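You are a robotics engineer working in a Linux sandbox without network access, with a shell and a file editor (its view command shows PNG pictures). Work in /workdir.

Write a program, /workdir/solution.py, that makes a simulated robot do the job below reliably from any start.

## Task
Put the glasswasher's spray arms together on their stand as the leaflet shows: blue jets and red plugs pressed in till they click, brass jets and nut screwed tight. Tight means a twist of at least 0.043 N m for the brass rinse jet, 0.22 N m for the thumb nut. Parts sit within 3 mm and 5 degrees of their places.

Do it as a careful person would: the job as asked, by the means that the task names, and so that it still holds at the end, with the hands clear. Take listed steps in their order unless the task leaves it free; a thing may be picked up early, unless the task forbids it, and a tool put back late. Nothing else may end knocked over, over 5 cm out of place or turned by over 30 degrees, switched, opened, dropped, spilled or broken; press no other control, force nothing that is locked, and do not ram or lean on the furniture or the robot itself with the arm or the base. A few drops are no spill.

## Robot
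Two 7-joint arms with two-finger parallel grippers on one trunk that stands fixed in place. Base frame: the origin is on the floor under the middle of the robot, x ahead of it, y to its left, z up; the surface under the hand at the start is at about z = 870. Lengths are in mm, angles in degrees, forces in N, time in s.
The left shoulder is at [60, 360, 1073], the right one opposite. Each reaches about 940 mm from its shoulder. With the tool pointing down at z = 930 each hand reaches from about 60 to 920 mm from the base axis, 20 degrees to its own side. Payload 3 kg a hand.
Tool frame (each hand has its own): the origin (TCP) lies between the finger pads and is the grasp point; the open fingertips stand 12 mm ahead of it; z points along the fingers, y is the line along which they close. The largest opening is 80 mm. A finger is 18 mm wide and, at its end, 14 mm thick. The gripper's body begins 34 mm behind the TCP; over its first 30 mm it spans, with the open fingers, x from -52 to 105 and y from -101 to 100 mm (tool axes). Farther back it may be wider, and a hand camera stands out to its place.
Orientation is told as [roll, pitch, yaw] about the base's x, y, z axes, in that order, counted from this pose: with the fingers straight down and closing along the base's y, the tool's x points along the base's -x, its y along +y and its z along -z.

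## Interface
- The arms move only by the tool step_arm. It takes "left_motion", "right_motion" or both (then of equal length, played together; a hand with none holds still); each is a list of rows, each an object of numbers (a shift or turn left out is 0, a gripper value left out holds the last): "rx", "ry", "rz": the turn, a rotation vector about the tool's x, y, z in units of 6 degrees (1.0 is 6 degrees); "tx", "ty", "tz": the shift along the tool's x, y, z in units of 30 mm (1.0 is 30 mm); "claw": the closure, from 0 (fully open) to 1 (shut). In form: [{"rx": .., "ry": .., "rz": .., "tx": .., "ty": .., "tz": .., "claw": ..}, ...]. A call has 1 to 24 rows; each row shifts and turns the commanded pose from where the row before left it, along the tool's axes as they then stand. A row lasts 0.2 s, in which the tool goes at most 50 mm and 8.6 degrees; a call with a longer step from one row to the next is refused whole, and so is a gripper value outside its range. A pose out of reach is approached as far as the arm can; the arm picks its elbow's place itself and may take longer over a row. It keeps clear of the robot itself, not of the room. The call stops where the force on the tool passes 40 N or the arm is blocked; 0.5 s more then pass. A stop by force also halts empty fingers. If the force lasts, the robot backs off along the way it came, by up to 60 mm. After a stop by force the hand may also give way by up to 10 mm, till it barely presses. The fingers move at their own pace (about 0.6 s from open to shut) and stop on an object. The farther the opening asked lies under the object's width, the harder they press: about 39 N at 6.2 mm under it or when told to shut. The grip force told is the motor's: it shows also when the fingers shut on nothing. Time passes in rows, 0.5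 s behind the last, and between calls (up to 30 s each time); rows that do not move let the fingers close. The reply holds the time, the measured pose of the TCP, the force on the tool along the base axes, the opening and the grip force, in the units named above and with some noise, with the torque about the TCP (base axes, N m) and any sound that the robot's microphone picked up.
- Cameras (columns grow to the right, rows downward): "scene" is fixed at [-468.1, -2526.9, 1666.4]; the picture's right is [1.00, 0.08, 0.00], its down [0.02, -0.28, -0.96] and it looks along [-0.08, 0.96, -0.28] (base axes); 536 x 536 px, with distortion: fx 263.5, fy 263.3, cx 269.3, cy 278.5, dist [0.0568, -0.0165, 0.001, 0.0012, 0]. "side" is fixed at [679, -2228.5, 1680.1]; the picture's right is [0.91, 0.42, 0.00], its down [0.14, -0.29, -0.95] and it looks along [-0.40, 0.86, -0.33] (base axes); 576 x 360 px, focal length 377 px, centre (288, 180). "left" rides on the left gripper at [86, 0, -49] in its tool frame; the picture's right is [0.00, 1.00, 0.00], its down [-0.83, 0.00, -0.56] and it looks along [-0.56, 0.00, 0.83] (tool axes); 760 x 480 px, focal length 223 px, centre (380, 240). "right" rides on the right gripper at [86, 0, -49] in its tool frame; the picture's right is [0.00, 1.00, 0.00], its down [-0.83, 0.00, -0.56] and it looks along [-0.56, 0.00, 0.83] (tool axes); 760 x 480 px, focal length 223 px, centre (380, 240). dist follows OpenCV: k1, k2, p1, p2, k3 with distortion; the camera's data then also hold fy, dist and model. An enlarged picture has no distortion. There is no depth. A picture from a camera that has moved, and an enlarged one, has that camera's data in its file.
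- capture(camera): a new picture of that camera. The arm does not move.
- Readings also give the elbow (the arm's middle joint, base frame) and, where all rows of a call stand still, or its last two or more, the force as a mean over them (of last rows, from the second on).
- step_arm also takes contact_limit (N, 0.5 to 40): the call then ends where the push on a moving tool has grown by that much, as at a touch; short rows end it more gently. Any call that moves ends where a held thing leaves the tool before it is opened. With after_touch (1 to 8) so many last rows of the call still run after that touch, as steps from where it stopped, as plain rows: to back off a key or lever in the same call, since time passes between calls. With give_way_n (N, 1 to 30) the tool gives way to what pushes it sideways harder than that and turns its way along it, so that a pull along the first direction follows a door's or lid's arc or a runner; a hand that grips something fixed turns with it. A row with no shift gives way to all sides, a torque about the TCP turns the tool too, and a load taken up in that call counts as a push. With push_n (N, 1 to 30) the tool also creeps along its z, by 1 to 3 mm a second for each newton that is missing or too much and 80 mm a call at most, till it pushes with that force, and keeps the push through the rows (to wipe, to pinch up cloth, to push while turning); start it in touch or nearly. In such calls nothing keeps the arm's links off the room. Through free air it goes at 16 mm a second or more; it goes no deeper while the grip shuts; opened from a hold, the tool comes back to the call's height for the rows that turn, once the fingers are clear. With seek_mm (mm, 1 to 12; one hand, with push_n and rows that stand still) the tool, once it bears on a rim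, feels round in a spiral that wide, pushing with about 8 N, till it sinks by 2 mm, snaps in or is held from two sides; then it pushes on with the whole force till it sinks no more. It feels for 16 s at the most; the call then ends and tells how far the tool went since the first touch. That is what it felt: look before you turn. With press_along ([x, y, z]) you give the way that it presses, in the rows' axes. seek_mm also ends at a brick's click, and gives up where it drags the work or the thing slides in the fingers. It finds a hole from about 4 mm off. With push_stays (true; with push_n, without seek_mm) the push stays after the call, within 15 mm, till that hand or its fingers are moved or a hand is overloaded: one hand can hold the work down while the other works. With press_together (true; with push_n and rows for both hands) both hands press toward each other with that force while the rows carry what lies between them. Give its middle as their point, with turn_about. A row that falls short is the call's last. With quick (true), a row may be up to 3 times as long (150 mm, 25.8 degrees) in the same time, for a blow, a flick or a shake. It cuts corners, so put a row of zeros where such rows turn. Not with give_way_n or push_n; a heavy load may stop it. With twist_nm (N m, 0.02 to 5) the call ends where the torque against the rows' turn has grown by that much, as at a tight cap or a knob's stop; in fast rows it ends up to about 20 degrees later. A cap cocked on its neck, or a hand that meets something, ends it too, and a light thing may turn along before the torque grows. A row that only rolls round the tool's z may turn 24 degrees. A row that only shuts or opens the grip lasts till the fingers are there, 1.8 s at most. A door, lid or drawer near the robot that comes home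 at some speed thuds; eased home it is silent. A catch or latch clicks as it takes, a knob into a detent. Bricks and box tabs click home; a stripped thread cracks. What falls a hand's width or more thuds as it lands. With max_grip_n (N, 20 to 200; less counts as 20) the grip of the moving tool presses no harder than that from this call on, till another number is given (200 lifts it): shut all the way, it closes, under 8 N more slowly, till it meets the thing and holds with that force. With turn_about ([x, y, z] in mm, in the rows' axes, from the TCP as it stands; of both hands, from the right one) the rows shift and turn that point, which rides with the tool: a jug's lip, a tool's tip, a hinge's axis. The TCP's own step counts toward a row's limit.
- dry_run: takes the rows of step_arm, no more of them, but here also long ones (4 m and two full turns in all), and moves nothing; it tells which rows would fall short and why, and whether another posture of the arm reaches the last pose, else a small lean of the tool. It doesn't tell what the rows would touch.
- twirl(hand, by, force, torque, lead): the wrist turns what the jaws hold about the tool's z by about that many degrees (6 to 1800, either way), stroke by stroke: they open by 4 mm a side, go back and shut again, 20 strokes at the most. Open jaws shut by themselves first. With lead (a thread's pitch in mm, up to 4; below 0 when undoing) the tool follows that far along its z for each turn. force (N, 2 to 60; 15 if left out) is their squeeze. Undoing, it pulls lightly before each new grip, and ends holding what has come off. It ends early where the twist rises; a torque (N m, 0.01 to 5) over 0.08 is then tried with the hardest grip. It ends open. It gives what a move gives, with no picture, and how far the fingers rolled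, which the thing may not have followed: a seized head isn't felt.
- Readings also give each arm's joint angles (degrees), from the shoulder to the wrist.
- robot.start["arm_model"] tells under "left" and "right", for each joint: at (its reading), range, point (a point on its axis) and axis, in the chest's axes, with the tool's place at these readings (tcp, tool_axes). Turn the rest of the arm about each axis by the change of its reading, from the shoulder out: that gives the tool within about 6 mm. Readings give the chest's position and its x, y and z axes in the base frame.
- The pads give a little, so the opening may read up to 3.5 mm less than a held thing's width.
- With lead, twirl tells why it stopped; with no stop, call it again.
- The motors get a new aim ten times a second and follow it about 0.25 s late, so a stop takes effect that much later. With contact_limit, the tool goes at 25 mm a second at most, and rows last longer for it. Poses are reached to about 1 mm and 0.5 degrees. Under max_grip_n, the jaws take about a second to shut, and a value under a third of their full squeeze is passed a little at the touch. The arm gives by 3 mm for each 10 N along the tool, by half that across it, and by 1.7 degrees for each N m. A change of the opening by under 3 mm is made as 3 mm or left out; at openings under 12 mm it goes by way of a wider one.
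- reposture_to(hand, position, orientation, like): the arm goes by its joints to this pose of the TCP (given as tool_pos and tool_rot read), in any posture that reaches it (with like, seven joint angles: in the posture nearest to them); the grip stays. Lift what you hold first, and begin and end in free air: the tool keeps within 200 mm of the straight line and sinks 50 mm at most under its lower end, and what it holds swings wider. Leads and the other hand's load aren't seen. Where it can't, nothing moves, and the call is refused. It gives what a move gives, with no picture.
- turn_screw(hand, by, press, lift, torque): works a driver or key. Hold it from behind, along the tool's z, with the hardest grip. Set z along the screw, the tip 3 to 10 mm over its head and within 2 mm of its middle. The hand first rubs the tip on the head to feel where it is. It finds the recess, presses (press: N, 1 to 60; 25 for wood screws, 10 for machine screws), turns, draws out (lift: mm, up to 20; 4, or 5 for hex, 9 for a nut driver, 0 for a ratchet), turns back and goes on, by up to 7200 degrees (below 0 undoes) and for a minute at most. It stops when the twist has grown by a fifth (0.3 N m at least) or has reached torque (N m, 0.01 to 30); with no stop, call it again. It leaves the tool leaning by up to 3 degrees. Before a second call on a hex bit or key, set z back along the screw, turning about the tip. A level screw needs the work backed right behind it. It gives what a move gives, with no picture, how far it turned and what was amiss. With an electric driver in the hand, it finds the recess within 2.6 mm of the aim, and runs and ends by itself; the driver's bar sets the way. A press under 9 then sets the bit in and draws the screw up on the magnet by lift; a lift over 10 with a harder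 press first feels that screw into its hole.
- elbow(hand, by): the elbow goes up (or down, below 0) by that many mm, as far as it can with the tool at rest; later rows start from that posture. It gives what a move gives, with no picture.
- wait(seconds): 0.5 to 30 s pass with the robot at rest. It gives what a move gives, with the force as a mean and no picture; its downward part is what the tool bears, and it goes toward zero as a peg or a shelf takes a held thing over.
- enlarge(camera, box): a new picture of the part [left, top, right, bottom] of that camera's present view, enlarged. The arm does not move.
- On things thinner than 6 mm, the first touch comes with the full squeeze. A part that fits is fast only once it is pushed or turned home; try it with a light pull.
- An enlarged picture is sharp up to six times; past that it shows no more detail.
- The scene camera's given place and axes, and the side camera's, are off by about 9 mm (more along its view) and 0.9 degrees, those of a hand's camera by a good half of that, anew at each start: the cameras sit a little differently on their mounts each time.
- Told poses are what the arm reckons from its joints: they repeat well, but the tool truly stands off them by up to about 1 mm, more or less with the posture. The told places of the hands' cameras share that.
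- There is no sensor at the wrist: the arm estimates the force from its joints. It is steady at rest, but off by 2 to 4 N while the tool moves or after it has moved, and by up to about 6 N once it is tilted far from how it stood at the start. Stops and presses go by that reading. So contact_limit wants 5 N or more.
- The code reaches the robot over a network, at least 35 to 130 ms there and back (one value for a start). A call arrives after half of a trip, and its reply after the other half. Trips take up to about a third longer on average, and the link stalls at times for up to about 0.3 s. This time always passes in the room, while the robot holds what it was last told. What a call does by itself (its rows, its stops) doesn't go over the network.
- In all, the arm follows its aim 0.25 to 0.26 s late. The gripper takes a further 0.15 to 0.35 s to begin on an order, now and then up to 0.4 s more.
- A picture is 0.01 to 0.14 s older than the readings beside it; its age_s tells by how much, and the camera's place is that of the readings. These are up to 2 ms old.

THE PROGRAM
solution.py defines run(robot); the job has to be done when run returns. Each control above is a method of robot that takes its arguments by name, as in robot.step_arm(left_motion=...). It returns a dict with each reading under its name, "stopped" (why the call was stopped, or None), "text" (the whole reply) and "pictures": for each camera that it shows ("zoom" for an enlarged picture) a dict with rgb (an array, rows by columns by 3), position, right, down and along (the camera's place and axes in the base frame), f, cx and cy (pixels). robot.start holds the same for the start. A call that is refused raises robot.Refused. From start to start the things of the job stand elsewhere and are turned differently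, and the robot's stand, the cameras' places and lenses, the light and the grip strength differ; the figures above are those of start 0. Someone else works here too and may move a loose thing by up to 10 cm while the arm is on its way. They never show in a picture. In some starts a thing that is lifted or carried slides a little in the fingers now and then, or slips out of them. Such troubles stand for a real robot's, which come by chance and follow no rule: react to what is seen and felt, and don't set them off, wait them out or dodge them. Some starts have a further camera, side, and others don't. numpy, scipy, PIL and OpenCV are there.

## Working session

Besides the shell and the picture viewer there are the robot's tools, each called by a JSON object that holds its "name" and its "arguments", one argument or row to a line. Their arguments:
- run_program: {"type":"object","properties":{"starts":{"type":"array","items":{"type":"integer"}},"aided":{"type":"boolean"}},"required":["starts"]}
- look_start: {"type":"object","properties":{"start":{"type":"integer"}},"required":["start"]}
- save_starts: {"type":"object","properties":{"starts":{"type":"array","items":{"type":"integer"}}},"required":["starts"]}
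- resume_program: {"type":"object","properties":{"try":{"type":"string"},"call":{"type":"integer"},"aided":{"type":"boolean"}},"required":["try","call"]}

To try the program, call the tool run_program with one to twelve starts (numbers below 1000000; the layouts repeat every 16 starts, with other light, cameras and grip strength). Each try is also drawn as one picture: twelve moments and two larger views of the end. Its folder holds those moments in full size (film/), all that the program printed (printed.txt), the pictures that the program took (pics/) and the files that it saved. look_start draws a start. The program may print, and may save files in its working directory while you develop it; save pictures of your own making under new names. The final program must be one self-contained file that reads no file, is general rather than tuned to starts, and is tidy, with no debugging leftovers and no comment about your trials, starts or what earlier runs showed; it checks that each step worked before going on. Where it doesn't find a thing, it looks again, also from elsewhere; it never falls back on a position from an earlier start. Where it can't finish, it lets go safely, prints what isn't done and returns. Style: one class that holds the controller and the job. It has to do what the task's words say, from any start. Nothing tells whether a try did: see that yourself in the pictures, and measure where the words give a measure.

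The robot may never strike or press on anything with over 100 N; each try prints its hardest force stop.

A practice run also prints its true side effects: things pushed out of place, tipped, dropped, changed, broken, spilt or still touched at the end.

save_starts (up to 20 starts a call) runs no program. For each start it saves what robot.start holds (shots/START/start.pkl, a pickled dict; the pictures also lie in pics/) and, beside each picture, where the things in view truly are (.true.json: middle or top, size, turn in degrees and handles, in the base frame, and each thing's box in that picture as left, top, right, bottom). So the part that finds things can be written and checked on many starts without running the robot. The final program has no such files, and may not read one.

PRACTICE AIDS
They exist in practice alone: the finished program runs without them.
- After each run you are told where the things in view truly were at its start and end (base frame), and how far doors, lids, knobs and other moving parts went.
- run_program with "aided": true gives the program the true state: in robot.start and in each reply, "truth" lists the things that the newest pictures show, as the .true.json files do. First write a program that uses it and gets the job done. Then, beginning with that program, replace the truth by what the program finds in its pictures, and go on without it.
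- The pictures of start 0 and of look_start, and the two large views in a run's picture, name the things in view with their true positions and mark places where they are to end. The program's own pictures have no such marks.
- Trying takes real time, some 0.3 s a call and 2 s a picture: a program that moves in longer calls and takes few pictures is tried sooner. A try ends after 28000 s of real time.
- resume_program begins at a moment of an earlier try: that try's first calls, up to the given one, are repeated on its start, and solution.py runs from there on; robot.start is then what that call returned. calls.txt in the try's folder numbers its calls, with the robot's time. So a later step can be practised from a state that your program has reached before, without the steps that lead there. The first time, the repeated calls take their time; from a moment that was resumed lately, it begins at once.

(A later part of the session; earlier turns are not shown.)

```bash
cd /workdir && ls -la . src dev | head -100 && wc -l src/* && cat src/a_geometry.py
```

```text
.:
total 84
drwxr-xr-x 10 agent agent  4096 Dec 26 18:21 .
drwxr-xr-x 22 root  root   4096 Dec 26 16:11 ..
drwxr-xr-x  2 agent agent  4096 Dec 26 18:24 __pycache__
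drwxr-xr-x  2 agent agent  4096 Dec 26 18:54 dev
drwxr-xr-x  2 agent agent  4096 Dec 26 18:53 my
drwxr-xr-x  2 agent agent  4096 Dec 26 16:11 pics
drwxr-xr-x 39 agent agent  4096 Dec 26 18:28 runs
drwxr-xr-x 18 agent agent  4096 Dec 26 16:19 shots
-rw-r--r--  1 agent agent 42276 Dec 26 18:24 solution.py
drwxr-xr-x  2 agent agent  4096 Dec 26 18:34 src
drwxr-xr-x  3 agent agent  4096 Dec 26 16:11 start0

dev:
total 216
drwxr-xr-x  2 agent agent  4096 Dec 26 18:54 .
drwxr-xr-x 10 agent agent  4096 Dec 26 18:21 ..
-rw-r--r--  1 agent agent 52061 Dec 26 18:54 _all.py
-rw-r--r--  1 agent agent  4972 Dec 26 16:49 base.py
-rw-r--r--  1 agent agent   400 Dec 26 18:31 cache.py
-rw-r--r--  1 agent agent   815 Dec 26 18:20 d1.py
-rw-r--r--  1 agent agent  1144 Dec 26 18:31 data.py
-rw-r--r--  1 agent agent  1995 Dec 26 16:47 e1.py
-rw-r--r--  1 agent agent   879 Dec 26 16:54 e2.py
-rw-r--r--  1 agent agent   806 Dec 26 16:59 e3.py
-rw-r--r--  1 agent agent  3837 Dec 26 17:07 e4.py
-rw-r--r--  1 agent agent  2668 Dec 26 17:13 e5.py
-rw-r--r--  1 agent agent  3493 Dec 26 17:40 e6.py
-rw-r--r--  1 agent agent  1284 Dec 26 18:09 e7.py
-rw-r--r--  1 agent agent  6482 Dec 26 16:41 fit0.py
-rw-r--r--  1 agent agent  1947 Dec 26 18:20 lib.py
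-rw-r--r--  1 agent agent   111 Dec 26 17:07 mk.sh
-rw-r--r--  1 agent agent   122 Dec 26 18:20 mk2.sh
-rw-r--r--  1 agent agent   761 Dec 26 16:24 mont.py
-rw-r--r--  1 agent agent   949 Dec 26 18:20 rec.py
-rw-r--r--  1 agent agent   968 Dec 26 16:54 t1.py
-rw-r--r--  1 agent agent   294 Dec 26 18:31 t10.py
-rw-r--r--  1 agent agent  1199 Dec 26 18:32 t11.py
-rw-r--r--  1 agent agent  1984 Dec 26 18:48 t12.py
-rw-r--r--  1 agent agent   954 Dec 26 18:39 t13.py
-rw-r--r--  1 agent agent  3142 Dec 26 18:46 t14.py
-rw-r--r--  1 agent agent  1212 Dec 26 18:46 t15.py
-rw-r--r--  1 agent agent  1420 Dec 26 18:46 t16.py
-rw-r--r--  1 agent agent  1341 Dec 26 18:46 t17.py
-rw-r--r--  1 agent agent  1047 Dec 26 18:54 t18.py
-rw-r--r--  1 agent agent   635 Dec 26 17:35 t2.py
-rw-r--r--  1 agent agent   681 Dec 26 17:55 t3.py
-rw-r--r--  1 agent agent   742 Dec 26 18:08 t4.py
-rw-r--r--  1 agent agent   596 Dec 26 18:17 t5.py
-rw-r--r--  1 agent agent   960 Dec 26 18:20 t6.py
-rw-r--r--  1 agent agent   544 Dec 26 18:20 t7.py
-rw-r--r--  1 agent agent   683 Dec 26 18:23 t8.py
-rw-r--r--  1 agent agent   411 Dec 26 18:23 t9.py
-rw-r--r--  1 agent agent  2028 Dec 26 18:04 truth.py
-rw-r--r--  1 agent agent  1116 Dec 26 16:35 vis0.py

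src:
total 72
drwxr-xr-x  2 agent agent  4096 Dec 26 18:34 .
drwxr-xr-x 10 agent agent  4096 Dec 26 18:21 ..
-rw-r--r--  1 agent agent 14464 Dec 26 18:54 a_geometry.py
-rw-r--r--  1 agent agent 12780 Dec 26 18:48 b_vision.py
-rw-r--r--  1 agent agent 11397 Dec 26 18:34 c_control.py
-rw-r--r--  1 agent agent  8480 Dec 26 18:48 d_look.py
-rw-r--r--  1 agent agent  4940 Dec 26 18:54 e_survey.py
  292 src/a_geometry.py
  242 src/b_vision.py
  233 src/c_control.py
  139 src/d_look.py
   88 src/e_survey.py
  994 total
"""Assemble the glasswasher's spray arms on their stand, in the order of the leaflet.

The hand cameras find the parts by fitting models of them to the edges in the pictures. Grips and
paths are planned on a height map of the bench, and each step is checked before the next one.

Lengths are in mm and angles in degrees. The jaws always close level, so a hand's pose is
(x, y, z, pitch, yaw). A body is a record of a model and its 4 x 4 frame.
"""
from types import SimpleNamespace as Record

import cv2
import numpy as np
from numpy.linalg import inv, norm
from scipy.spatial.transform import Rotation


# ---------------------------------------------------------------- geometry

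def rigid(x=0, y=0, z=0, rx=0, ry=0, rz=0):
    """Frames made of a shift and a rotation vector. The arguments may be arrays."""
    values = np.stack(np.broadcast_arrays(x, y, z, rx, ry, rz), -1).astype(float)
    flat = values.reshape(-1, 6)
    frames = np.tile(np.eye(4), (len(flat), 1, 1))
    frames[:, :3, :3] = Rotation.from_rotvec(flat[:, 3:], degrees=True).as_matrix()
    frames[:, :3, 3] = flat[:, :3]
    return frames.reshape(values.shape[:-1] + (4, 4))


def rotate(frames, vectors):
    return vectors @ np.swapaxes(frames[..., :3, :3], -1, -2)


def carry(frames, points):
    return rotate(frames, points) + frames[..., None, :3, 3]


def unit(vectors):
    return vectors / (norm(vectors, axis=-1, keepdims=True) + 1e-9)


def dot(a, b):
    return (a * b).sum(-1)


def wrap(angle, period=360):
    return (angle + period / 2) % period - period / 2


def heading(vectors):
    return np.degrees(np.arctan2(vectors[..., 1], vectors[..., 0]))


def tilt(frame):
    """The angle between a frame's z and the vertical."""
    return np.degrees(np.arccos(np.clip(frame[2, 2], -1, 1)))


def span(low, high, step):
    return np.linspace(low, high, max(2, int(np.ceil((high - low) / step)) + 1))


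def around(reach, step):
    return np.arange(-round(reach / step), round(reach / step) + 1) * step


def grid(*axes):
    """All combinations of the given values, one row for each axis."""
    return np.array(np.meshgrid(*axes, indexing='ij'), float).reshape(len(axes), -1)


def perimeter(polygon, step):
    corners = np.array(polygon, float)
    return np.vstack([np.linspace(a, b, int(norm(b - a) / step) + 1, endpoint=False)
                      for a, b in zip(corners, np.roll(corners, -1, 0))])


def thin(rows, most):
    return rows[np.linspace(0, len(rows) - 1, min(most, len(rows))).astype(int)]


def tool_frame(poses):
    x, y, z, pitch, yaw = np.moveaxis(np.asarray(poses, float), -1, 0)
    return rigid(x, y, z, rz=yaw) @ rigid(ry=pitch + 180)


def raised(pose, height):
    return pose + np.array([0, 0, height, 0, 0])


# ---------------------------------------------------------------- models

def circles(profile, step):
    """Points and tangents of the circles about z that pass through the given (r, z)."""
    r, z, angle = np.array([(r, z, angle) for r, z in profile for angle in np.linspace(
        0, 2 * np.pi, int(2 * np.pi * r / step) + 1, endpoint=False)]).T
    return np.c_[r * np.cos(angle), r * np.sin(angle), z, -np.sin(angle), np.cos(angle), 0 * z]


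def lathe(profile, x=0, faint=()):
    """A turned solid. Its (r, z) profile runs anticlockwise; faint corners show no edge."""
    profile = np.array(profile, float)
    radius, bottom, top = profile[:, 0].max(), profile[:, 1].min(), profile[:, 1].max()
    section = np.zeros((int((top - bottom + 2) * 10), int((radius + 1) * 10)), np.uint8)
    cv2.fillPoly(section, [np.rint((profile - [0, bottom - 1]) * 10).astype(np.int32)], 1)
    spacing = np.sqrt(radius) / 2.5
    flanks = [(r0 + (r1 - r0) * t, z0 + (z1 - z0) * t, (r1 - r0) / (z1 - z0))
              for (r0, z0), (r1, z1) in zip(profile, profile[1:]) if z1 > z0
              for t in span(0.15, 0.85, spacing / (z1 - z0))]
    rims = circles([corner for i, corner in enumerate(profile) if corner[0] and i not in faint], spacing)
    return Record(at=np.array([x, 0, 0.0]), profile=profile, radius=radius, bottom=bottom, top=top,
                  section=cv2.erode(section, np.ones((5, 5), np.uint8)) > 0,
                  rims=rims, flanks=np.array(flanks), surface=circles(perimeter(profile, 0.7), 0.7)[:, :3])


def model(lathes=(), blocks=(), lines=(), **traits):
    """A thing made of turned solids, blocks (two corners) and drawn lines (two ends)."""
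    faces = [grid(span(low[0], high[0], 0.7), span(low[1], high[1], 0.7), [low[2], high[2]]).T
             for low, high in blocks if lathes]
    marks = [np.r_[a + t * (b - a), unit(b - a)] for a, b in np.array(lines, float) for t in span(0, 1, 0.1)]
    return Record(lathes=lathes, blocks=np.array(blocks, float), lines=np.reshape(marks, (-1, 6)),
                  surface=np.vstack([np.empty((0, 3))] + [s.surface + s.at for s in lathes] + faces), **traits)


def crown(shape, most, solids=slice(None)):
    """The edges round the tops of a model's solids, which show from anywhere above."""
    return thin(np.vstack([s.rims[s.rims[:, 2] == s.top] + np.r_[s.at, 0, 0, 0] for s in shape.lathes[solids]]), most)


def head_of(kind):
    """A part without its stem, which a socket hides."""
    profile = kind.lathes[0].profile
    return model([lathe([(0, 0), *profile[profile[:, 1] >= 0][1:]])], band=kind.band) if kind.stem else kind


def body(shape, frame):
    return Record(model=shape, frame=frame)


def position(thing):
    return thing.frame[:3, 3]


def middle(part):
    """The middle of the band by which a part is gripped."""
    return position(part) + part.frame[:3, 2] * np.mean(part.model.band)


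def askew(part):
    """Tell whether a part neither stands nor lies squarely."""
    return abs(wrap(tilt(part.frame), 90)) > 5


def leaning(tilts, headings):
    """Turns that lean z by each of the tilts toward each of the headings."""
    by, toward = grid(tilts, headings)
    return rigid(rz=toward) @ rigid(ry=by)


def sockets(profile, radii):
    return [lathe(profile, side * radius, faint=(0, 1)) for radius in radii for side in (1, -1)]


def hub(bore, chamfer, radius, height):
    return lathe([(bore, 0), (radius, 0), (radius, height), (chamfer, height),
                  (bore, height + bore - chamfer)], faint=(0,))


# colour: a range of hue (shifted by 30 degrees, so that red does not wrap), saturation and value.
# vivid: the colour alone gives the part away. band: the heights between which it is gripped.
# stem: how far it reaches into its socket. seat: the height of its origin over the board when in place.
UPRIGHT, INVERTED, LYING = leaning([0], [0]), leaning([180], [0]), leaning([90], range(0, 360, 15))
ANY_STANCE = (UPRIGHT, INVERTED, LYING, leaning((25, 65, 115, 155), range(0, 360, 45)))
EITHER_END_UP = (UPRIGHT, LYING[:12], leaning([22], range(0, 360, 45)))
FLAT = (UPRIGHT, leaning([15], range(0, 360, 90)))
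ANY_HEADING = (rigid(rz=np.arange(0, 180, 1.5)),)
STAND = model([lathe([(0, 0), (65, 0), (65, 12.8), (61, 16.9), (0, 16.9)]),
               lathe([(0, 16.9), (22, 16.9), (20, 40), (0, 40)]),
               lathe([(0, 40), (8, 40), (8, 107.5), (6.6, 109.4), (3.9, 109.4), (3.9, 125), (2.8, 127.4),
                      (0, 127.4)], faint=(1, 4))],
              name='stand', colour=((242, 0.35, 0), (262, 0.75, 1.9)), top=127.4)
RING = model([hub(8.5, 9.5, 18, 8)],
             name='white ring', count=1, colour=((0, 0, 1.6), (360, 0.2, 9)), vivid=False, stances=FLAT,
             band=(0, 8), radius=18, stem=0, seat=40)
WIDE_ARM = model([hub(8.3, 9.9, 22.9, 22.2)]
                 + sockets([(4.3, 16), (8.5, 16), (8.5, 23.2), (5.3, 23.2), (4.3, 22.3)], (45.5, 75.5, 105.5))
                 + sockets([(6.7, 16), (11, 16), (11, 23.2), (7.6, 23.2), (6.7, 22.3)], (136,)),
                 [((-151, -14, 0), (-20, 14, 16)), ((20, -14, 0), (151, 14, 16))],
                 name='wide arm', count=1, colour=((0, 0, 0), (360, 1, 9)), vivid=False, stances=ANY_HEADING,
                 band=(0, 22.2), radius=22.9, stem=0, seat=48)
BLUE_JET = model([lathe([(0, -6), (3.2, -6), (4.1, -4.9), (4.1, 0), (7.5, 0), (7.5, 10), (4, 13.5), (0, 13.5)])],
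                 name='blue jet', count=6, colour=((236, 0.6, 0.6), (262, 1, 9)), vivid=True, stances=ANY_STANCE,
                 band=(0, 10), radius=7.5, stem=6, arm=WIDE_ARM, radii=(45.5, 75.5, 105.5), rim=23.2)
PLUG = model([lathe([(0, -6), (5.6, -6), (6.5, -4.9), (6.5, 0), (10.5, 0), (10.5, 8.8), (9, 10.4), (0, 10.4)])],
             name='red plug', count=2, colour=((20, 0.6, 0.5), (41, 1, 9)), vivid=True, stances=ANY_STANCE,
             band=(0, 8.8), radius=10.5, stem=6, arm=WIDE_ARM, radii=(136,), rim=23.2)
SLEEVE = model([hub(8.5, 9.5, 13.5, 22)],
               name='green sleeve', count=1, colour=((135, 0.38, 0.1), (195, 1, 9)), vivid=True,
               stances=EITHER_END_UP, band=(0, 22), radius=13.5, stem=0, seat=70.2)
NARROW_ARM = model([hub(8.5, 10, 17, 16)]
                   + sockets([(4.35, 12), (7.5, 12), (7.5, 18.7), (5, 18.7), (4.35, 18)], (62, 132)),
                   [((-145, -8, 0), (-15, 8, 12)), ((15, -8, 0), (145, 8, 12))],
                   name='narrow arm', count=1, colour=((0, 0, 0), (360, 1, 9)), vivid=False, stances=ANY_HEADING,
                   band=(0, 16), radius=17, stem=0, seat=92.2)
BRASS_JET = model([lathe([(0, -5.5), (3, -5.5), (4, -4.3), (4, 0), (7.5, 0), (7.5, 10), (4, 13.5), (0, 13.5)])],
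                  name='brass jet', count=4, colour=((42, 0.47, 0.15), (92, 1, 9)), vivid=True, stances=ANY_STANCE,
                  band=(0, 10), radius=7.5, stem=5.5, arm=NARROW_ARM, radii=(62, 132), rim=18.7)
WASHER = model([lathe([(4.5, 0), (14, 0), (14, 3), (4.5, 3)], faint=(0,))],
               name='washer', count=1, colour=((0, 0, 0.6), (360, 0.3, 9)), vivid=False, stances=FLAT,
               band=(0, 3), radius=14, stem=0, seat=109.4)
NUT = model([lathe([(4.35, 0), (10.5, 0), (10.5, 6), (17, 6), (17, 18), (4.35, 18)])],
            name='thumb nut', count=1, colour=((0, 0, 0), (360, 0.5, 0.7)), vivid=True, stances=ANY_STANCE,
            band=(6, 18), radius=17, stem=0, seat=112.4)
LEAFLET_ORDER = (RING, WIDE_ARM, BLUE_JET, PLUG, SLEEVE, NARROW_ARM, BRASS_JET, WASHER, NUT)
ARMS = (WIDE_ARM, NARROW_ARM)

# Blocks on the board as (x from, x to, y from, y to, top), relative to the foot of the stand.
TABLE_TOP = -8
BOARD = ((-90, 178, -360, 360, 0),
         (54, 76, -300, -150, 9), (-1, 21, 150, 260, 9), (54, 76, 150, 260, 9),
         (-5, 25, 285, 315, 9), (50, 80, 285, 315, 9), (-6, 16, -136, -114, 9), (-3, 13, -258, -242, 9))
PINS = ((-3, 13, -133, -117, 17), (1, 9, -254, -246, 16))
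# The bench round the board holds bottles, cloths and plates. The hands stay over these blocks.
KEEP_OUT = ((185, 700, -900, -325, 285), (275, 700, -900, 900, 160), (-250, 700, 440, 900, 30))
LEAFLET_LEAN, LEAFLET_HEIGHT = 31, 268


# ---------------------------------------------------------------- the robot's shape

SIDES = {'left': 1, 'right': -1}
CAMERA_MOUNT = rigid(86, 0, -49, ry=-34.17) @ rigid(rz=90)
PAD_HALF_WIDTH, PAD_TOP, PAD_TIP, FULL_OPENING = 8.75, -5.3, 12.3, 80


def extrusion(polygon, low, high, step, jaw=False):
    """Points of an (x, z) outline drawn out along y. A last column tells how they move with the jaws."""
    points = np.array([(x, y, z, jaw) for x, z in perimeter(polygon, step) for y in span(low, high, step)])
    return np.vstack([points, points * [1, -1, 1, -1]])


def rectangle(x0, x1, z0, z1):
    return (x0, z0), (x1, z0), (x1, z1), (x0, z1)


FINGERTIPS = extrusion(rectangle(-PAD_HALF_WIDTH, PAD_HALF_WIDTH, PAD_TOP, PAD_TIP), 0, 14.2, 2.5, True)
HAND = np.vstack([
    extrusion(rectangle(-7, 7, -22, -10), 11, 18, 8, True),
    extrusion(rectangle(-8, 8, -34, -20), 12, 25, 8, True),
    extrusion([(-15, -34), (15, -34), (26, -90), (-26, -90)], 0, 88, 9),
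    extrusion([(-17, -46), (17, -46), (26, -90), (-26, -90)], 94, 99, 9),
    extrusion(rectangle(-52, -30, -84, -46), 0, 15, 9),
    extrusion([(72, -54), (93, -40), (105, -57), (84, -72)], 0, 18, 9)])


def jaws(opening):
    """The hand as its own camera sees it, with the edges of the pads as lines."""
    inner, half = opening / 2, PAD_HALF_WIDTH
    blocks = [((-9.5, inner - 0.3, -6), (9.5, inner + 15, 13)), ((-11, inner + 6, -34), (11, inner + 28, -5))]
    lines = [((half, inner + 9.4, -4), (half, inner + 9.4, 7)),
             ((1 - half, inner + 8.4, PAD_TOP), (half - 1, inner + 8.4, PAD_TOP)),
             ((-half, inner + 1.5, PAD_TOP), (-half, inner + 7, PAD_TOP)),
             ((half, inner + 3, PAD_TOP), (half, inner + 8, PAD_TOP)),
             ((half, inner + 2, 9.3), (half, inner + 8, 9.3))]
    blocks, lines = (np.vstack([pairs, np.multiply(pairs, [1, -1, 1])]) for pairs in (blocks, lines))
    return model(blocks=[*blocks, ((-17, -101, -90), (17, 101, -33))]), model(lines=lines)


def posture(hand, poses):
    """The arm with its elbow up: its room to the nearest limit, and points on its wrist and forearm."""
    def across(vectors, axes):
        return unit(vectors - axes * dot(vectors, axes)[..., None])

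    frames, shoulder = tool_frame(poses), np.array([60, 360 * SIDES[hand], 1073])
    axis = frames[..., :3, 2]
    flange = frames[..., :3, 3] - 207 * axis
    forearm = unit(flange - shoulder)
    for _ in range(4):
        inward = -across(forearm, axis)
        wrist = flange + 88 * inward
        line, reach = unit(wrist - shoulder), norm(wrist - shoulder, axis=-1)
        bend = np.arccos(np.clip((reach ** 2 + 393 ** 2 - 327 ** 2) / (2 * 393 * reach), -1, 1))[..., None] + 0.21
        forearm = line * np.cos(bend) - across(np.array([0, 0, 1.0]), line) * np.sin(bend)
    hinge, azimuth = np.cross(inward, axis), heading(line)
    joint5 = np.degrees(np.arccos(np.clip(dot(hinge, unit(np.cross(line, [0, 0, 1.0]))), -1, 1)))
    joint6 = np.degrees(np.arctan2(-dot(forearm, inward), dot(forearm, axis)))
    joint7 = np.degrees(np.arctan2(dot(inward, frames[..., :3, 1]), dot(inward, frames[..., :3, 0])))
    nominal = poses[..., 4] - azimuth
    joint7 = SIDES[hand] * (nominal + wrap(joint7 - nominal))
    room = np.min([708 - reach, reach - 270, 115 - joint5, 2 * (joint6 - 10), joint7 + 197, 107 - joint7], 0)
    centres = ([flange + step * axis for step in (-20, 30, 75)]
               + [wrist + side * hinge - back * forearm for side in (-70, 0, 70) for back in (0, 60)]
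               + [wrist - back * forearm for back in (120, 180, 240, 300)])
    return room, np.stack(centres, -2)
```

```bash
cd /workdir && cat src/b_vision.py
```

```text
# ---------------------------------------------------------------- pictures
# Frames are given in the camera's axes here; view.room and view.tool lead there.

def project(view, points):
    return points[..., :2] / np.maximum(points[..., 2:], 1) * view.focal + view.centre


def back_project(view, pixels, level):
    """The points of the room, at this height, that the pixels show."""
    camera = inv(view.room)
    rays = rotate(camera, np.c_[(pixels - view.centre) / view.focal, np.ones(len(pixels))])
    return camera[:3, 3] + rays * (level - camera[2, 3]) / np.minimum(rays[:, 2:], -0.05)


def sample(image, pixels):
    """The nearest pixels' values; outside the picture, those of its border."""
    column = np.clip(pixels[..., 0] + 0.5, 0, image.shape[1] - 1).astype(int)
    row = np.clip(pixels[..., 1] + 0.5, 0, image.shape[0] - 1).astype(int)
    return image[row, column]


def in_sight(view, points, others):
    """Tell which points lie in the picture and are hidden by none of the other bodies."""
    pixels = project(view, points)
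    seen = (points[:, 2] > 20) & ((pixels > 3) & (pixels < np.array(view.soft.shape[1::-1]) - 4)).all(1)
    for other in others:
        back = inv(other.frame)
        index = np.flatnonzero(seen)
        start = carry(back, points[index])
        way, length = unit(back[:3, 3] - start), norm(points[index], axis=1)
        for corners in other.model.blocks:
            hits = (corners[:, None] - start) / (way + 1e-12)
            enter, leave = hits.min(0).max(1), hits.max(0).min(1)
            seen[index[np.minimum(leave, length) > np.maximum(enter, 0) + 0.5]] = False
        for solid in other.model.lathes:
            size = np.hypot(solid.radius, (solid.top - solid.bottom) / 2)
            offset = solid.at + [0, 0, (solid.top + solid.bottom) / 2] - start
            along = dot(offset, way)
            near = (dot(offset, offset) - along ** 2 < size ** 2) & (along > -size) & (along < length)
            steps = np.maximum(along[near, None] + np.linspace(-size, size, 48), 0)
            x, y, z = np.moveaxis(start[near, None] + way[near, None] * steps[..., None] - solid.at, -1, 0)
            inside = sample(solid.section, np.stack([np.hypot(x, y), z - solid.bottom + 1], -1) * 10)
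            seen[index[near][inside.any(1)]] = False
    return seen


def outline(view, shape, frame, others, most=400, streaks=False):
    """The visible edges of a model, as rows of a point and a tangent in the model's own axes.

    With streaks, the lines along its round faces that light and shade follow take their place.
    """
    edges = [shape.lines]
    for solid in shape.lathes:
        eye = inv(frame)[:3, 3] - solid.at
        r, z, slope = solid.flanks.T
        cosine = (r + slope * (eye[2] - z)) / (np.hypot(eye[0], eye[1]) + 1e-6)
        own = [] if streaks else [solid.rims]
        for side in span(-0.8, 0.8, 0.3) if streaks else (1, -1):
            angle = np.arctan2(eye[1], eye[0]) + side * np.arccos(np.clip(cosine, -1, 1))
            c, s = np.cos(angle), np.sin(angle)
            own.append(np.c_[r * c, r * s, z, slope * c, slope * s, np.ones_like(z)][abs(cosine) < 1])
        edges.append(np.vstack(own) + np.r_[solid.at, 0, 0, 0])
    edges = np.vstack(edges)
    edges = thin(edges[in_sight(view, carry(frame, edges[:, :3]), [])], 2 * most)
    return thin(edges[in_sight(view, carry(frame, edges[:, :3]), [body(shape, frame), *others])], most)


def image_edges(view, edges, frames):
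    """Where the edges fall in the picture, and their directions there."""
    points, tangents = carry(frames, edges[:, :3]), rotate(frames, edges[:, 3:])
    return project(view, points), unit(tangents[..., :2] * points[..., 2:] - points[..., :2] * tangents[..., 2:])


def edge_field(view, blur):
    """The direction of the picture's edges at this scale, as a doubled angle of length 0 to 1."""
    blur = 2 ** (round(2 * np.log2(max(blur, 0.7))) / 2)
    if blur not in view.fields:
        smooth = cv2.GaussianBlur(view.soft, (0, 0), 0.6 * blur)
        dx, dy = (cv2.Sobel(smooth, -1, *axis, scale=1 / 8) for axis in ((1, 0), (0, 1)))
        xx, yy, xy = ((a * b).sum(2) for a, b in ((dx, dx), (dy, dy), (dx, dy)))
        field = np.dstack([yy - xx, -2 * xy]) / (xx + yy + 25 / (1 + 0.36 * blur ** 2))[..., None]
        field = cv2.GaussianBlur(field, (0, 0), 0.6 * blur)
        field[[0, -1]] = field[:, [0, -1]] = 0
        view.fields[blur] = field
    return view.fields[blur]


def agreement(view, edges, frames, blur):
    """How well the picture's edges follow a model's in each of the frames: 1 at best."""
    pixels, ways = image_edges(view, edges, frames)
    field, (c, s) = sample(edge_field(view, blur), pixels), np.moveaxis(ways, -1, 0)
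    return (field[..., 0] * (c * c - s * s) + field[..., 1] * 2 * c * s).sum(-1) / max(len(edges), 12)


def colour_mask(view, shape):
    """The pixels of a kind's colour, with the small gaps that highlights leave filled in."""
    if shape.name not in view.masks:
        mask = cv2.morphologyEx(cv2.inRange(view.hsv, *shape.colour), cv2.MORPH_CLOSE,
                                cv2.getStructuringElement(cv2.MORPH_ELLIPSE, (7, 7)))
        view.masks[shape.name] = np.pad(mask[1:-1, 1:-1] > 0, 1)
    return view.masks[shape.name]


def nearest_edges(view, pixels, normals, window):
    """Search along the normals for the picture's edges; give their places and their strength."""
    offsets = around(window + 1, 0.5)
    across = np.c_[-normals[:, 1], normals[:, 0]]
    profile = 0
    for side in (-1.5, 0, 1.5):
        spots = (pixels + side * across)[:, None] + normals[:, None] * offsets[:, None]
        profile += cv2.remap(view.soft, spots.astype(np.float32), None, cv2.INTER_LINEAR,
                             borderMode=cv2.BORDER_REPLICATE) / 3
    slope = norm(profile[:, 2:] - profile[:, :-2], axis=2)
    before, here, after, offsets = slope[:, :-2], slope[:, 1:-1], slope[:, 2:], offsets[2:-2]
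    peaks = here * ((here > before) & (here >= after))
    best = np.arange(len(pixels)), np.argmax(peaks * np.exp(-1.5 * (offsets / window) ** 2), 1)
    a, b, c = before[best], here[best], after[best]
    offset = offsets[best[1]] + 0.5 * np.clip((a - c) / (2 * (a - 2 * b + c) - 1e-6), -0.5, 0.5)
    return pixels + normals * offset[:, None], np.clip((peaks[best] - 3) / 10, 0, 1)


def sighting(view, shape, place, others):
    """A model in a picture. place gives its frame from the values that are to be found."""
    return Record(view=view, model=shape, place=place, others=others)


def edges_of(seen, values, most=400):
    return outline(seen.view, seen.model, seen.place(values), seen.others, most)


def pixels_per_mm(seen, edges, values):
    return seen.view.focal / np.median(carry(seen.place(values), edges[:, :3])[:, 2])


def best_of(seen, guess, trials, tolerance):
    """Of the trial values (columns) near a guess, those that agree best with the picture."""
    edges = edges_of(seen, guess, 100)
    if not len(edges):
        return guess
    blur = tolerance * pixels_per_mm(seen, edges, guess)
    return trials[:, agreement(seen.view, edges, seen.place(trials), blur).argmax()]


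def fit(sightings, guess, spread, start=None, windows=(7, 5, 3.5, 2.5)):
    """The values that lay the models' edges on the pictures', held to the guess within spread."""
    guess = np.array(guess, float)
    values = guess if start is None else start
    stiffness = 4 / np.array(spread, float) ** 2
    nudges = np.c_[np.zeros(len(guess)), 0.01 * np.eye(len(guess))]
    for window in windows:
        matches = []
        for seen in sightings:
            edges = edges_of(seen, values)
            if len(edges):
                pixels, ways = image_edges(seen.view, edges, seen.place(values))
                normals = ways[:, ::-1] * [1, -1]
                matches.append((seen, edges[:, :3], normals, *nearest_edges(seen.view, pixels, normals, window)))
        for _ in range(3):
            curvature, gradient = np.diag(stiffness), stiffness * (values - guess)
            for seen, points, normals, targets, strength in matches:
                pixels = project(seen.view, carry(seen.place(values[:, None] + nudges), points))
                errors = dot(pixels - targets, normals)
                slopes = (errors[1:] - errors[0]) / 0.01
                weighted = slopes * strength / (1 + (3 * errors[0] / window) ** 2)
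                curvature, gradient = curvature + weighted @ slopes.T, gradient + weighted @ errors[0]
            values = values - np.linalg.solve(curvature, gradient)
    return values


def quality(seen, values):
    """The share of a model's visible edges that the picture shows at their place."""
    edges = edges_of(seen, values)
    return agreement(seen.view, edges, seen.place(values), 0.15 * pixels_per_mm(seen, edges, values)) if len(edges) else 0


# ---------------------------------------------------------------- finding parts
# From here on a part's frame is given in the axes of the room, or of the tool while it is held.

def refit(view, axes, part, others, spread, trials=None, tolerance=1.5):
    """Shift and turn a part about its middle till it fits a view. Gives it anew, with a score."""
    pivot = rigid(*middle(part))
    seen = sighting(view, part.model, lambda v: axes @ pivot @ rigid(*v) @ inv(pivot) @ part.frame, others)
    values = np.zeros(6) if trials is None else best_of(seen, np.zeros(6), trials, tolerance)
    scale = view.focal / max((axes @ pivot)[2, 3], 20)
    values = fit([seen], np.zeros(6), spread, values, np.clip(scale * np.array([2, 1.2, 0.7, 0.4]), 2, 12))
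    return Record(**{**vars(part), 'frame': inv(axes) @ seen.place(values), 'score': quality(seen, values)})


def scale_at(view, frame):
    return view.focal / max((view.room @ frame)[2, 3], 20)


def coverage(view, part, shifts):
    """How well a part's silhouette covers the patch of its colour under each shift: about 1 at best."""
    points = carry(view.room @ part.frame, part.model.surface)
    centre, cell = points.mean(0), 0.8 * scale_at(view, part.frame)
    cells = np.rint(project(view, centre + 0.92 * (points - centre)) / cell)
    cells = np.unique(cells @ [1, 1j]).view(float).reshape(-1, 2) * cell
    moves = project(view, centre + rotate(view.room, shifts)) - project(view, centre)
    hits = (2.0 * sample(colour_mask(view, part.kind), cells + moves[:, None]) - 0.9).sum(1)
    return np.maximum(hits, 0) * unit(centre)[2] ** 2 / (6 * part.kind.radius ** 2)


def streakiness(view, part):
    """How well light and shade follow a part's round faces: 0 to 2."""
    frame = view.room @ part.frame
    return 1 + agreement(view, outline(view, part.model, frame, [], 100, True), frame, 0.3 * scale_at(view, part.frame))


def evidence(view, part, others):
    """The length of the picture's edges that a part accounts for, in lengths of its circumference."""
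    frame, scale = view.room @ part.frame, scale_at(view, part.frame)
    edges = outline(view, part.model, frame, others)
    cells = np.rint(image_edges(view, edges, frame)[0] / (1.5 * scale))
    edges = edges[np.unique(cells @ [1, 1j], return_index=True)[1]]
    return max(agreement(view, edges, frame, 0.15 * scale), 0) * len(edges) / (5 * part.kind.radius)


def first_guesses(view, kind, stances, point, reach):
    """The likeliest few of these stances, each shifted to where it suits the view best."""
    pixel, scale = project(view, carry(view.room, point[None])), scale_at(view, rigid(*point))
    shifts = back_project(view, pixel + scale * grid(*[around(reach, 1.25)] * 2).T, point[2]) - point
    shape, guesses = head_of(kind) if stances is UPRIGHT else kind, []
    for stance in stances:
        part = Record(kind=kind, model=shape, frame=rigid(*point) @ stance @ rigid(z=-np.mean(kind.band)), fitted=False)
        scores = (coverage(view, part, shifts) if kind.vivid else
                  agreement(view, crown(kind, 70), view.room @ rigid(*shifts.T) @ part.frame, scale))
        part.frame = rigid(*shifts[scores.argmax()]) @ part.frame
        part.score = scores.max() * (streakiness(view, part) if kind.vivid else 1)
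        guesses.append(part)
    return sorted(guesses, key=lambda part: -part.score)[:4 if kind.vivid else 2]


def likeness(view, part, others):
    """How surely a view shows a part just so. True finds reach 0.4 and more."""
    if part.kind.vivid:
        return 0.5 * np.sqrt(evidence(view, part, others)) * coverage(view, part, np.zeros((1, 3)))[0] * streakiness(view, part)
    tops = carry(view.room @ part.frame, crown(part.model, 70)[:, :3] * [0.9, 0.9, 1] + [0, 0, 0.5])
    shown = in_sight(view, tops, others) & sample(colour_mask(view, part.kind), project(view, tops))
    return part.score * shown.mean() ** 0.3
```

```bash
cd /workdir && cat src/c_control.py
```

```text
# ---------------------------------------------------------------- the job

MAP_CORNER, MAP_SHAPE = np.array([0, -800]), (1600, 1250)
LINK_UNDERSIDE = np.array([(0, 0, -52)] + [(40 * np.cos(a), 40 * np.sin(a), -36) for a in np.arange(8) * np.pi / 4])


def height(relief, points):
    return sample(relief, points[..., :2] - MAP_CORNER)


def headroom(relief, points):
    return (points[..., 2] - height(relief, points)).min(-1)


def stamp_blocks(relief, blocks, origin):
    for x0, x1, y0, y1, top in blocks:
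        (c0, r0), (c1, r1) = np.rint(np.maximum(origin[:2] + [[x0, y0], [x1, y1]] - MAP_CORNER, 0)).astype(int)
        relief[r0:r1 + 1, c0:c1 + 1] = np.maximum(relief[r0:r1 + 1, c0:c1 + 1], origin[2] + top)


def stamp_points(relief, points):
    column, row = np.clip(np.rint(points[:, :2] - MAP_CORNER), 0, np.array(MAP_SHAPE[::-1]) - 1).astype(int).T
    np.maximum.at(relief, (row, column), points[:, 2].astype(np.float32))


def spread_jaws(points, opening):
    """The hand's points in the tool's axes at these openings."""
    return points[:, :3] + points[:, 3:] * [0, 0.5, 0] * np.asarray(opening)[..., None, None]


def motion_rows(frames):
    """The rows of step_arm that lead from each frame to the next."""
    steps = inv(frames[:-1]) @ frames[1:]
    values = np.c_[steps[:, :3, 3] / 30, Rotation.from_matrix(steps[:, :3, :3]).as_rotvec(degrees=True) / 6]
    return [dict(zip(('tx', 'ty', 'tz', 'rx', 'ry', 'rz'), row)) for row in values.tolist()]


class Job:
    """Controls the robot and does the job. A step that goes wrong raises RuntimeError."""

    def __init__(self, robot):
        self.robot = robot
        self.readings = dict(robot.start)
        self.yaws = {hand: robot.start[hand + '_tool_rot'][2] for hand in SIDES}
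        self.mounts = {hand: np.eye(4) for hand in SIDES}
        self.whites = {hand: np.median(robot.start['pictures'][hand]['rgb'], (0, 1)) * 0.6 for hand in SIDES}
        self.bench = self.stand = self.leaflet = self.map = None
        self.parts = []
        self.held = None
        self.dead_ends = []

    # ------------------------------------------------------------ controls and readings

    def command(self, name, **arguments):
        try:
            reply = getattr(self.robot, name)(**arguments)
        except self.robot.Refused as refusal:
            raise RuntimeError(f'{name} was refused: {refusal}') from refusal
        self.readings.update(reply)
        return reply

    def tool(self, hand):
        roll, pitch, yaw = self.readings[hand + '_tool_rot']
        return tool_frame([*self.readings[hand + '_tool_pos'], pitch, yaw]) @ rigid(rx=-roll)

    def pose(self, hand):
        _, pitch, yaw = self.readings[hand + '_tool_rot']
        return np.r_[self.readings[hand + '_tool_pos'], pitch, self.yaws[hand] + wrap(yaw - self.yaws[hand])]

    def opening(self, hand):
        return self.readings[hand + '_gripper_width']

    def joints(self, hand):
        return self.readings[hand + '_joint angles']

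    def set_jaws(self, hand, opening):
        self.command('step_arm', **{hand + '_motion': [{'claw': float(np.clip(1 - opening / FULL_OPENING, 0, 1))}]})

    def glide(self, hand, *stops, step=40.0, **limits):
        """Move in straight lines through the stops. Gives the last reply, which may tell of a stop."""
        poses = [self.pose(hand)]
        for stop in stops:
            change = stop - poses[-1]
            count = int(max(norm(change[:3]) / step, norm(change[3:]) / 8)) + 1
            poses += list(np.linspace(poses[-1], stop, count + 1)[1:])
        last = norm((poses[-1] - poses[-2])[:3])
        if last > 8:
            poses.insert(-1, poses[-1] + (poses[-2] - poses[-1]) * 3 / last)
        rows = motion_rows(np.array([self.tool(hand), *tool_frame(poses[1:])]))
        for first in range(0, len(rows), 24):
            reply = self.command('step_arm', **{hand + '_motion': rows[first:first + 24]}, **limits)
            yaws = np.array(poses[first:first + 25])[:, 4]
            self.yaws[hand] = yaws[abs(wrap(yaws - self.readings[hand + '_tool_rot'][2])).argmin()]
            if reply['stopped']:
                break
        return reply

    def move(self, hand, *stops, **options):
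        """Glide, and make sure that the hand got there."""
        stopped = self.glide(hand, *stops, **options)['stopped']
        if stopped or norm(self.pose(hand) - stops[-1]) > 4:
            self.dead_ends.append(stops[-1])
            raise RuntimeError(f'the {hand} hand did not get through: {stopped or "out of reach"}')

    # ------------------------------------------------------------ the height map

    def furniture(self):
        """The heights of what loose parts may rest on."""
        relief = np.full(MAP_SHAPE, self.bench[2] + TABLE_TOP, np.float32)
        stamp_blocks(relief, BOARD, self.stand)
        stamp_points(relief, STAND.surface + self.stand)
        return relief

    def chart(self):
        """Draw up the heights of everything but the held part, with margins of three widths."""
        relief = self.furniture()
        ground = cv2.erode(relief, np.ones((3, 3)))
        stamp_blocks(relief, PINS, self.stand)
        stamp_blocks(relief, KEEP_OUT, self.bench)
        low, high = self.leaflet.model.blocks[0]
        stamp_points(relief, carry(self.leaflet.frame, grid([0], span(low[1], high[1], 0.7),
                                                            span(0, high[2], 1.3)).T))
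        for part in self.parts:
            stamp_points(relief, carry(part.frame, part.model.surface))
        close, near, wide = (cv2.dilate(relief, np.ones((size, size))) for size in (3, 11, 29))
        self.map = Record(ground=ground, close=close, near=near, wide=wide)

    def finger_room(self, poses, opening):
        return headroom(self.map.close, carry(tool_frame(poses), spread_jaws(FINGERTIPS, opening))) - 0.7

    def hand_room(self, poses, opening):
        return headroom(self.map.near, carry(tool_frame(poses), spread_jaws(HAND, opening))) - 3

    def arm_room(self, hand, poses):
        """The room to the arm's limits; below zero also where the wrist or forearm would touch."""
        room, centres = posture(hand, poses)
        points = (centres[..., None, :] + LINK_UNDERSIDE).reshape(*room.shape, -1, 3)
        return np.minimum(room, 5 * (headroom(self.map.wide, points) - 3))

    def in_view(self, poses, target, hover):
        """Tell whether the camera, that much over these poses, has a free line to the target."""
        cameras = (tool_frame(poses) @ CAMERA_MOUNT)[:, :3, 3] + [0, 0, hover]
        line = target + unit(cameras - target)[:, None] * span(24, 100, 4)[:, None]
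        return headroom(self.map.close, line) > 0

    def drawback(self, hand, poses, room):
        """What speaks against these poses: little room, reaching across, or a failure there before."""
        cost = 0.25 * np.maximum(30 - room, 0) + 0.02 * np.maximum(-SIDES[hand] * poses[:, 1], 0)
        for pose in self.dead_ends:
            cost += 15 * (norm((poses - pose) * [1, 1, 0, 2, 1], axis=1) < 25)
        return cost

    # ------------------------------------------------------------ paths

    def path(self, hand, stops):
        """Poses that take the wrist straight from stop to stop and over all obstacles, or None."""
        poses = [stops[0]]
        for ends in map(np.array, zip(stops, stops[1:])):
            change, axes = ends[1] - ends[0], tool_frame(ends)[:, :3, 2]
            count = 4 * (int(max(norm(change[:2]) / 36, norm(change[3:]) / 7.5)) + 1) + 1
            leg = np.linspace(*ends, count)
            leg[:, :2] += 207 * (tool_frame(leg)[:, :3, 2] - np.linspace(*axes, count))[:, :2]
            poses += list(leg[1:])
        poses = np.array(poses)
        points = [spread_jaws(np.vstack([FINGERTIPS[::3], HAND]), self.opening(hand))]
        if self.held and self.held.hand == hand:
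            points.append(carry(self.held.frame, thin(self.held.model.surface, 600)))
        links = (posture(hand, poses)[1][:, :, None] + LINK_UNDERSIDE).reshape(len(poses), -1, 3)
        needed = poses[:, 2] - np.minimum(headroom(self.map.wide, carry(tool_frame(poses), np.vstack(points))) - 14,
                                          headroom(self.map.wide, links) - 3)
        needed[[0, -1]] = np.maximum(needed[[0, -1]], poses[[0, -1], 2])
        levels = np.array([needed[max(i - 3, 0):i + 4].max() for i in range(0, len(poses), 4)])
        for _ in range(300):
            levels[1:-1] = np.maximum(levels[1:-1], (levels[:-2] + levels[2:]) / 2)
        poses = np.c_[poses[::4, :2], levels, poses[::4, 3:]]
        if levels.max() > self.bench[2] + 380 or self.arm_room(hand, poses).min() < min(
                self.arm_room(hand, stops[0]), 0) - 8:
            return None
        return np.array([poses[0], *poses, poses[-1], stops[-1]])

    def find_path(self, hand, goal):
        """The direct path or a detour nearer the shoulder, whichever the arm can follow."""
        def drawn_in(pose):
            inward = unit([60, 360 * SIDES[hand]] - pose[:2])
            return pose + np.r_[90 * inward, 0, 0, 0]

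        start = self.pose(hand)
        upright = (drawn_in(start) + drawn_in(goal)) / 2 * [1, 1, 1, 0, 1]
        for detour in ([], [upright], [drawn_in(start)], [drawn_in(goal)], [drawn_in(start), drawn_in(goal)],
                       [drawn_in(start), upright, drawn_in(goal)]):
            path = self.path(hand, [start, *detour, goal])
            if path is not None:
                rows = motion_rows(np.array([self.tool(hand), *tool_frame(thin(path[1:], 24))]))
                if not any('fall short' in key for key in self.command('dry_run', **{hand + '_motion': rows})):
                    return path
        return None

    def rest_pose(self, hand):
        return np.array([380, 430 * SIDES[hand], self.bench[2] + 290, 0, 0])

    def travel(self, hand, goal):
        """Take a hand to a pose over the bench, with the other one out of the way."""
        for other in SIDES:
            if other != hand:
                self.rest(other)
        path = self.find_path(hand, goal)
        if path is None and abs(self.joints(hand)[2]) + abs(self.joints(hand)[4]) > 90:
            self.unwind(hand)
            path = self.find_path(hand, goal)
        if path is None:
            self.dead_ends.append(goal)
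            raise RuntimeError(f'no free path for the {hand} hand')
        self.move(hand, *path)
        if abs(self.joints(hand)[2]) > 40:
            self.command('elbow', hand=hand, by=200)

    def rest(self, hand):
        """Park a hand beside the work, with its arm in a plain posture."""
        goal = self.rest_pose(hand)
        if norm(self.pose(hand) - goal) > 10:
            path = self.find_path(hand, goal)
            if path is None or self.glide(hand, *path)['stopped'] or abs(self.joints(hand)[2]) > 50:
                self.unwind(hand)

    def unwind(self, hand):
        """Rise clear of the work and go by the joints to the rest pose, in the posture of the start."""
        goal = self.rest_pose(hand)
        self.glide(hand, raised(self.pose(hand), max(goal[2] - 40 - self.pose(hand)[2], 0)))
        self.command('reposture_to', hand=hand, position=goal[:3].tolist(), orientation=[0, 0, 0],
                     like=list(self.robot.start[hand + '_joint angles']))
        self.yaws[hand] = 0
```

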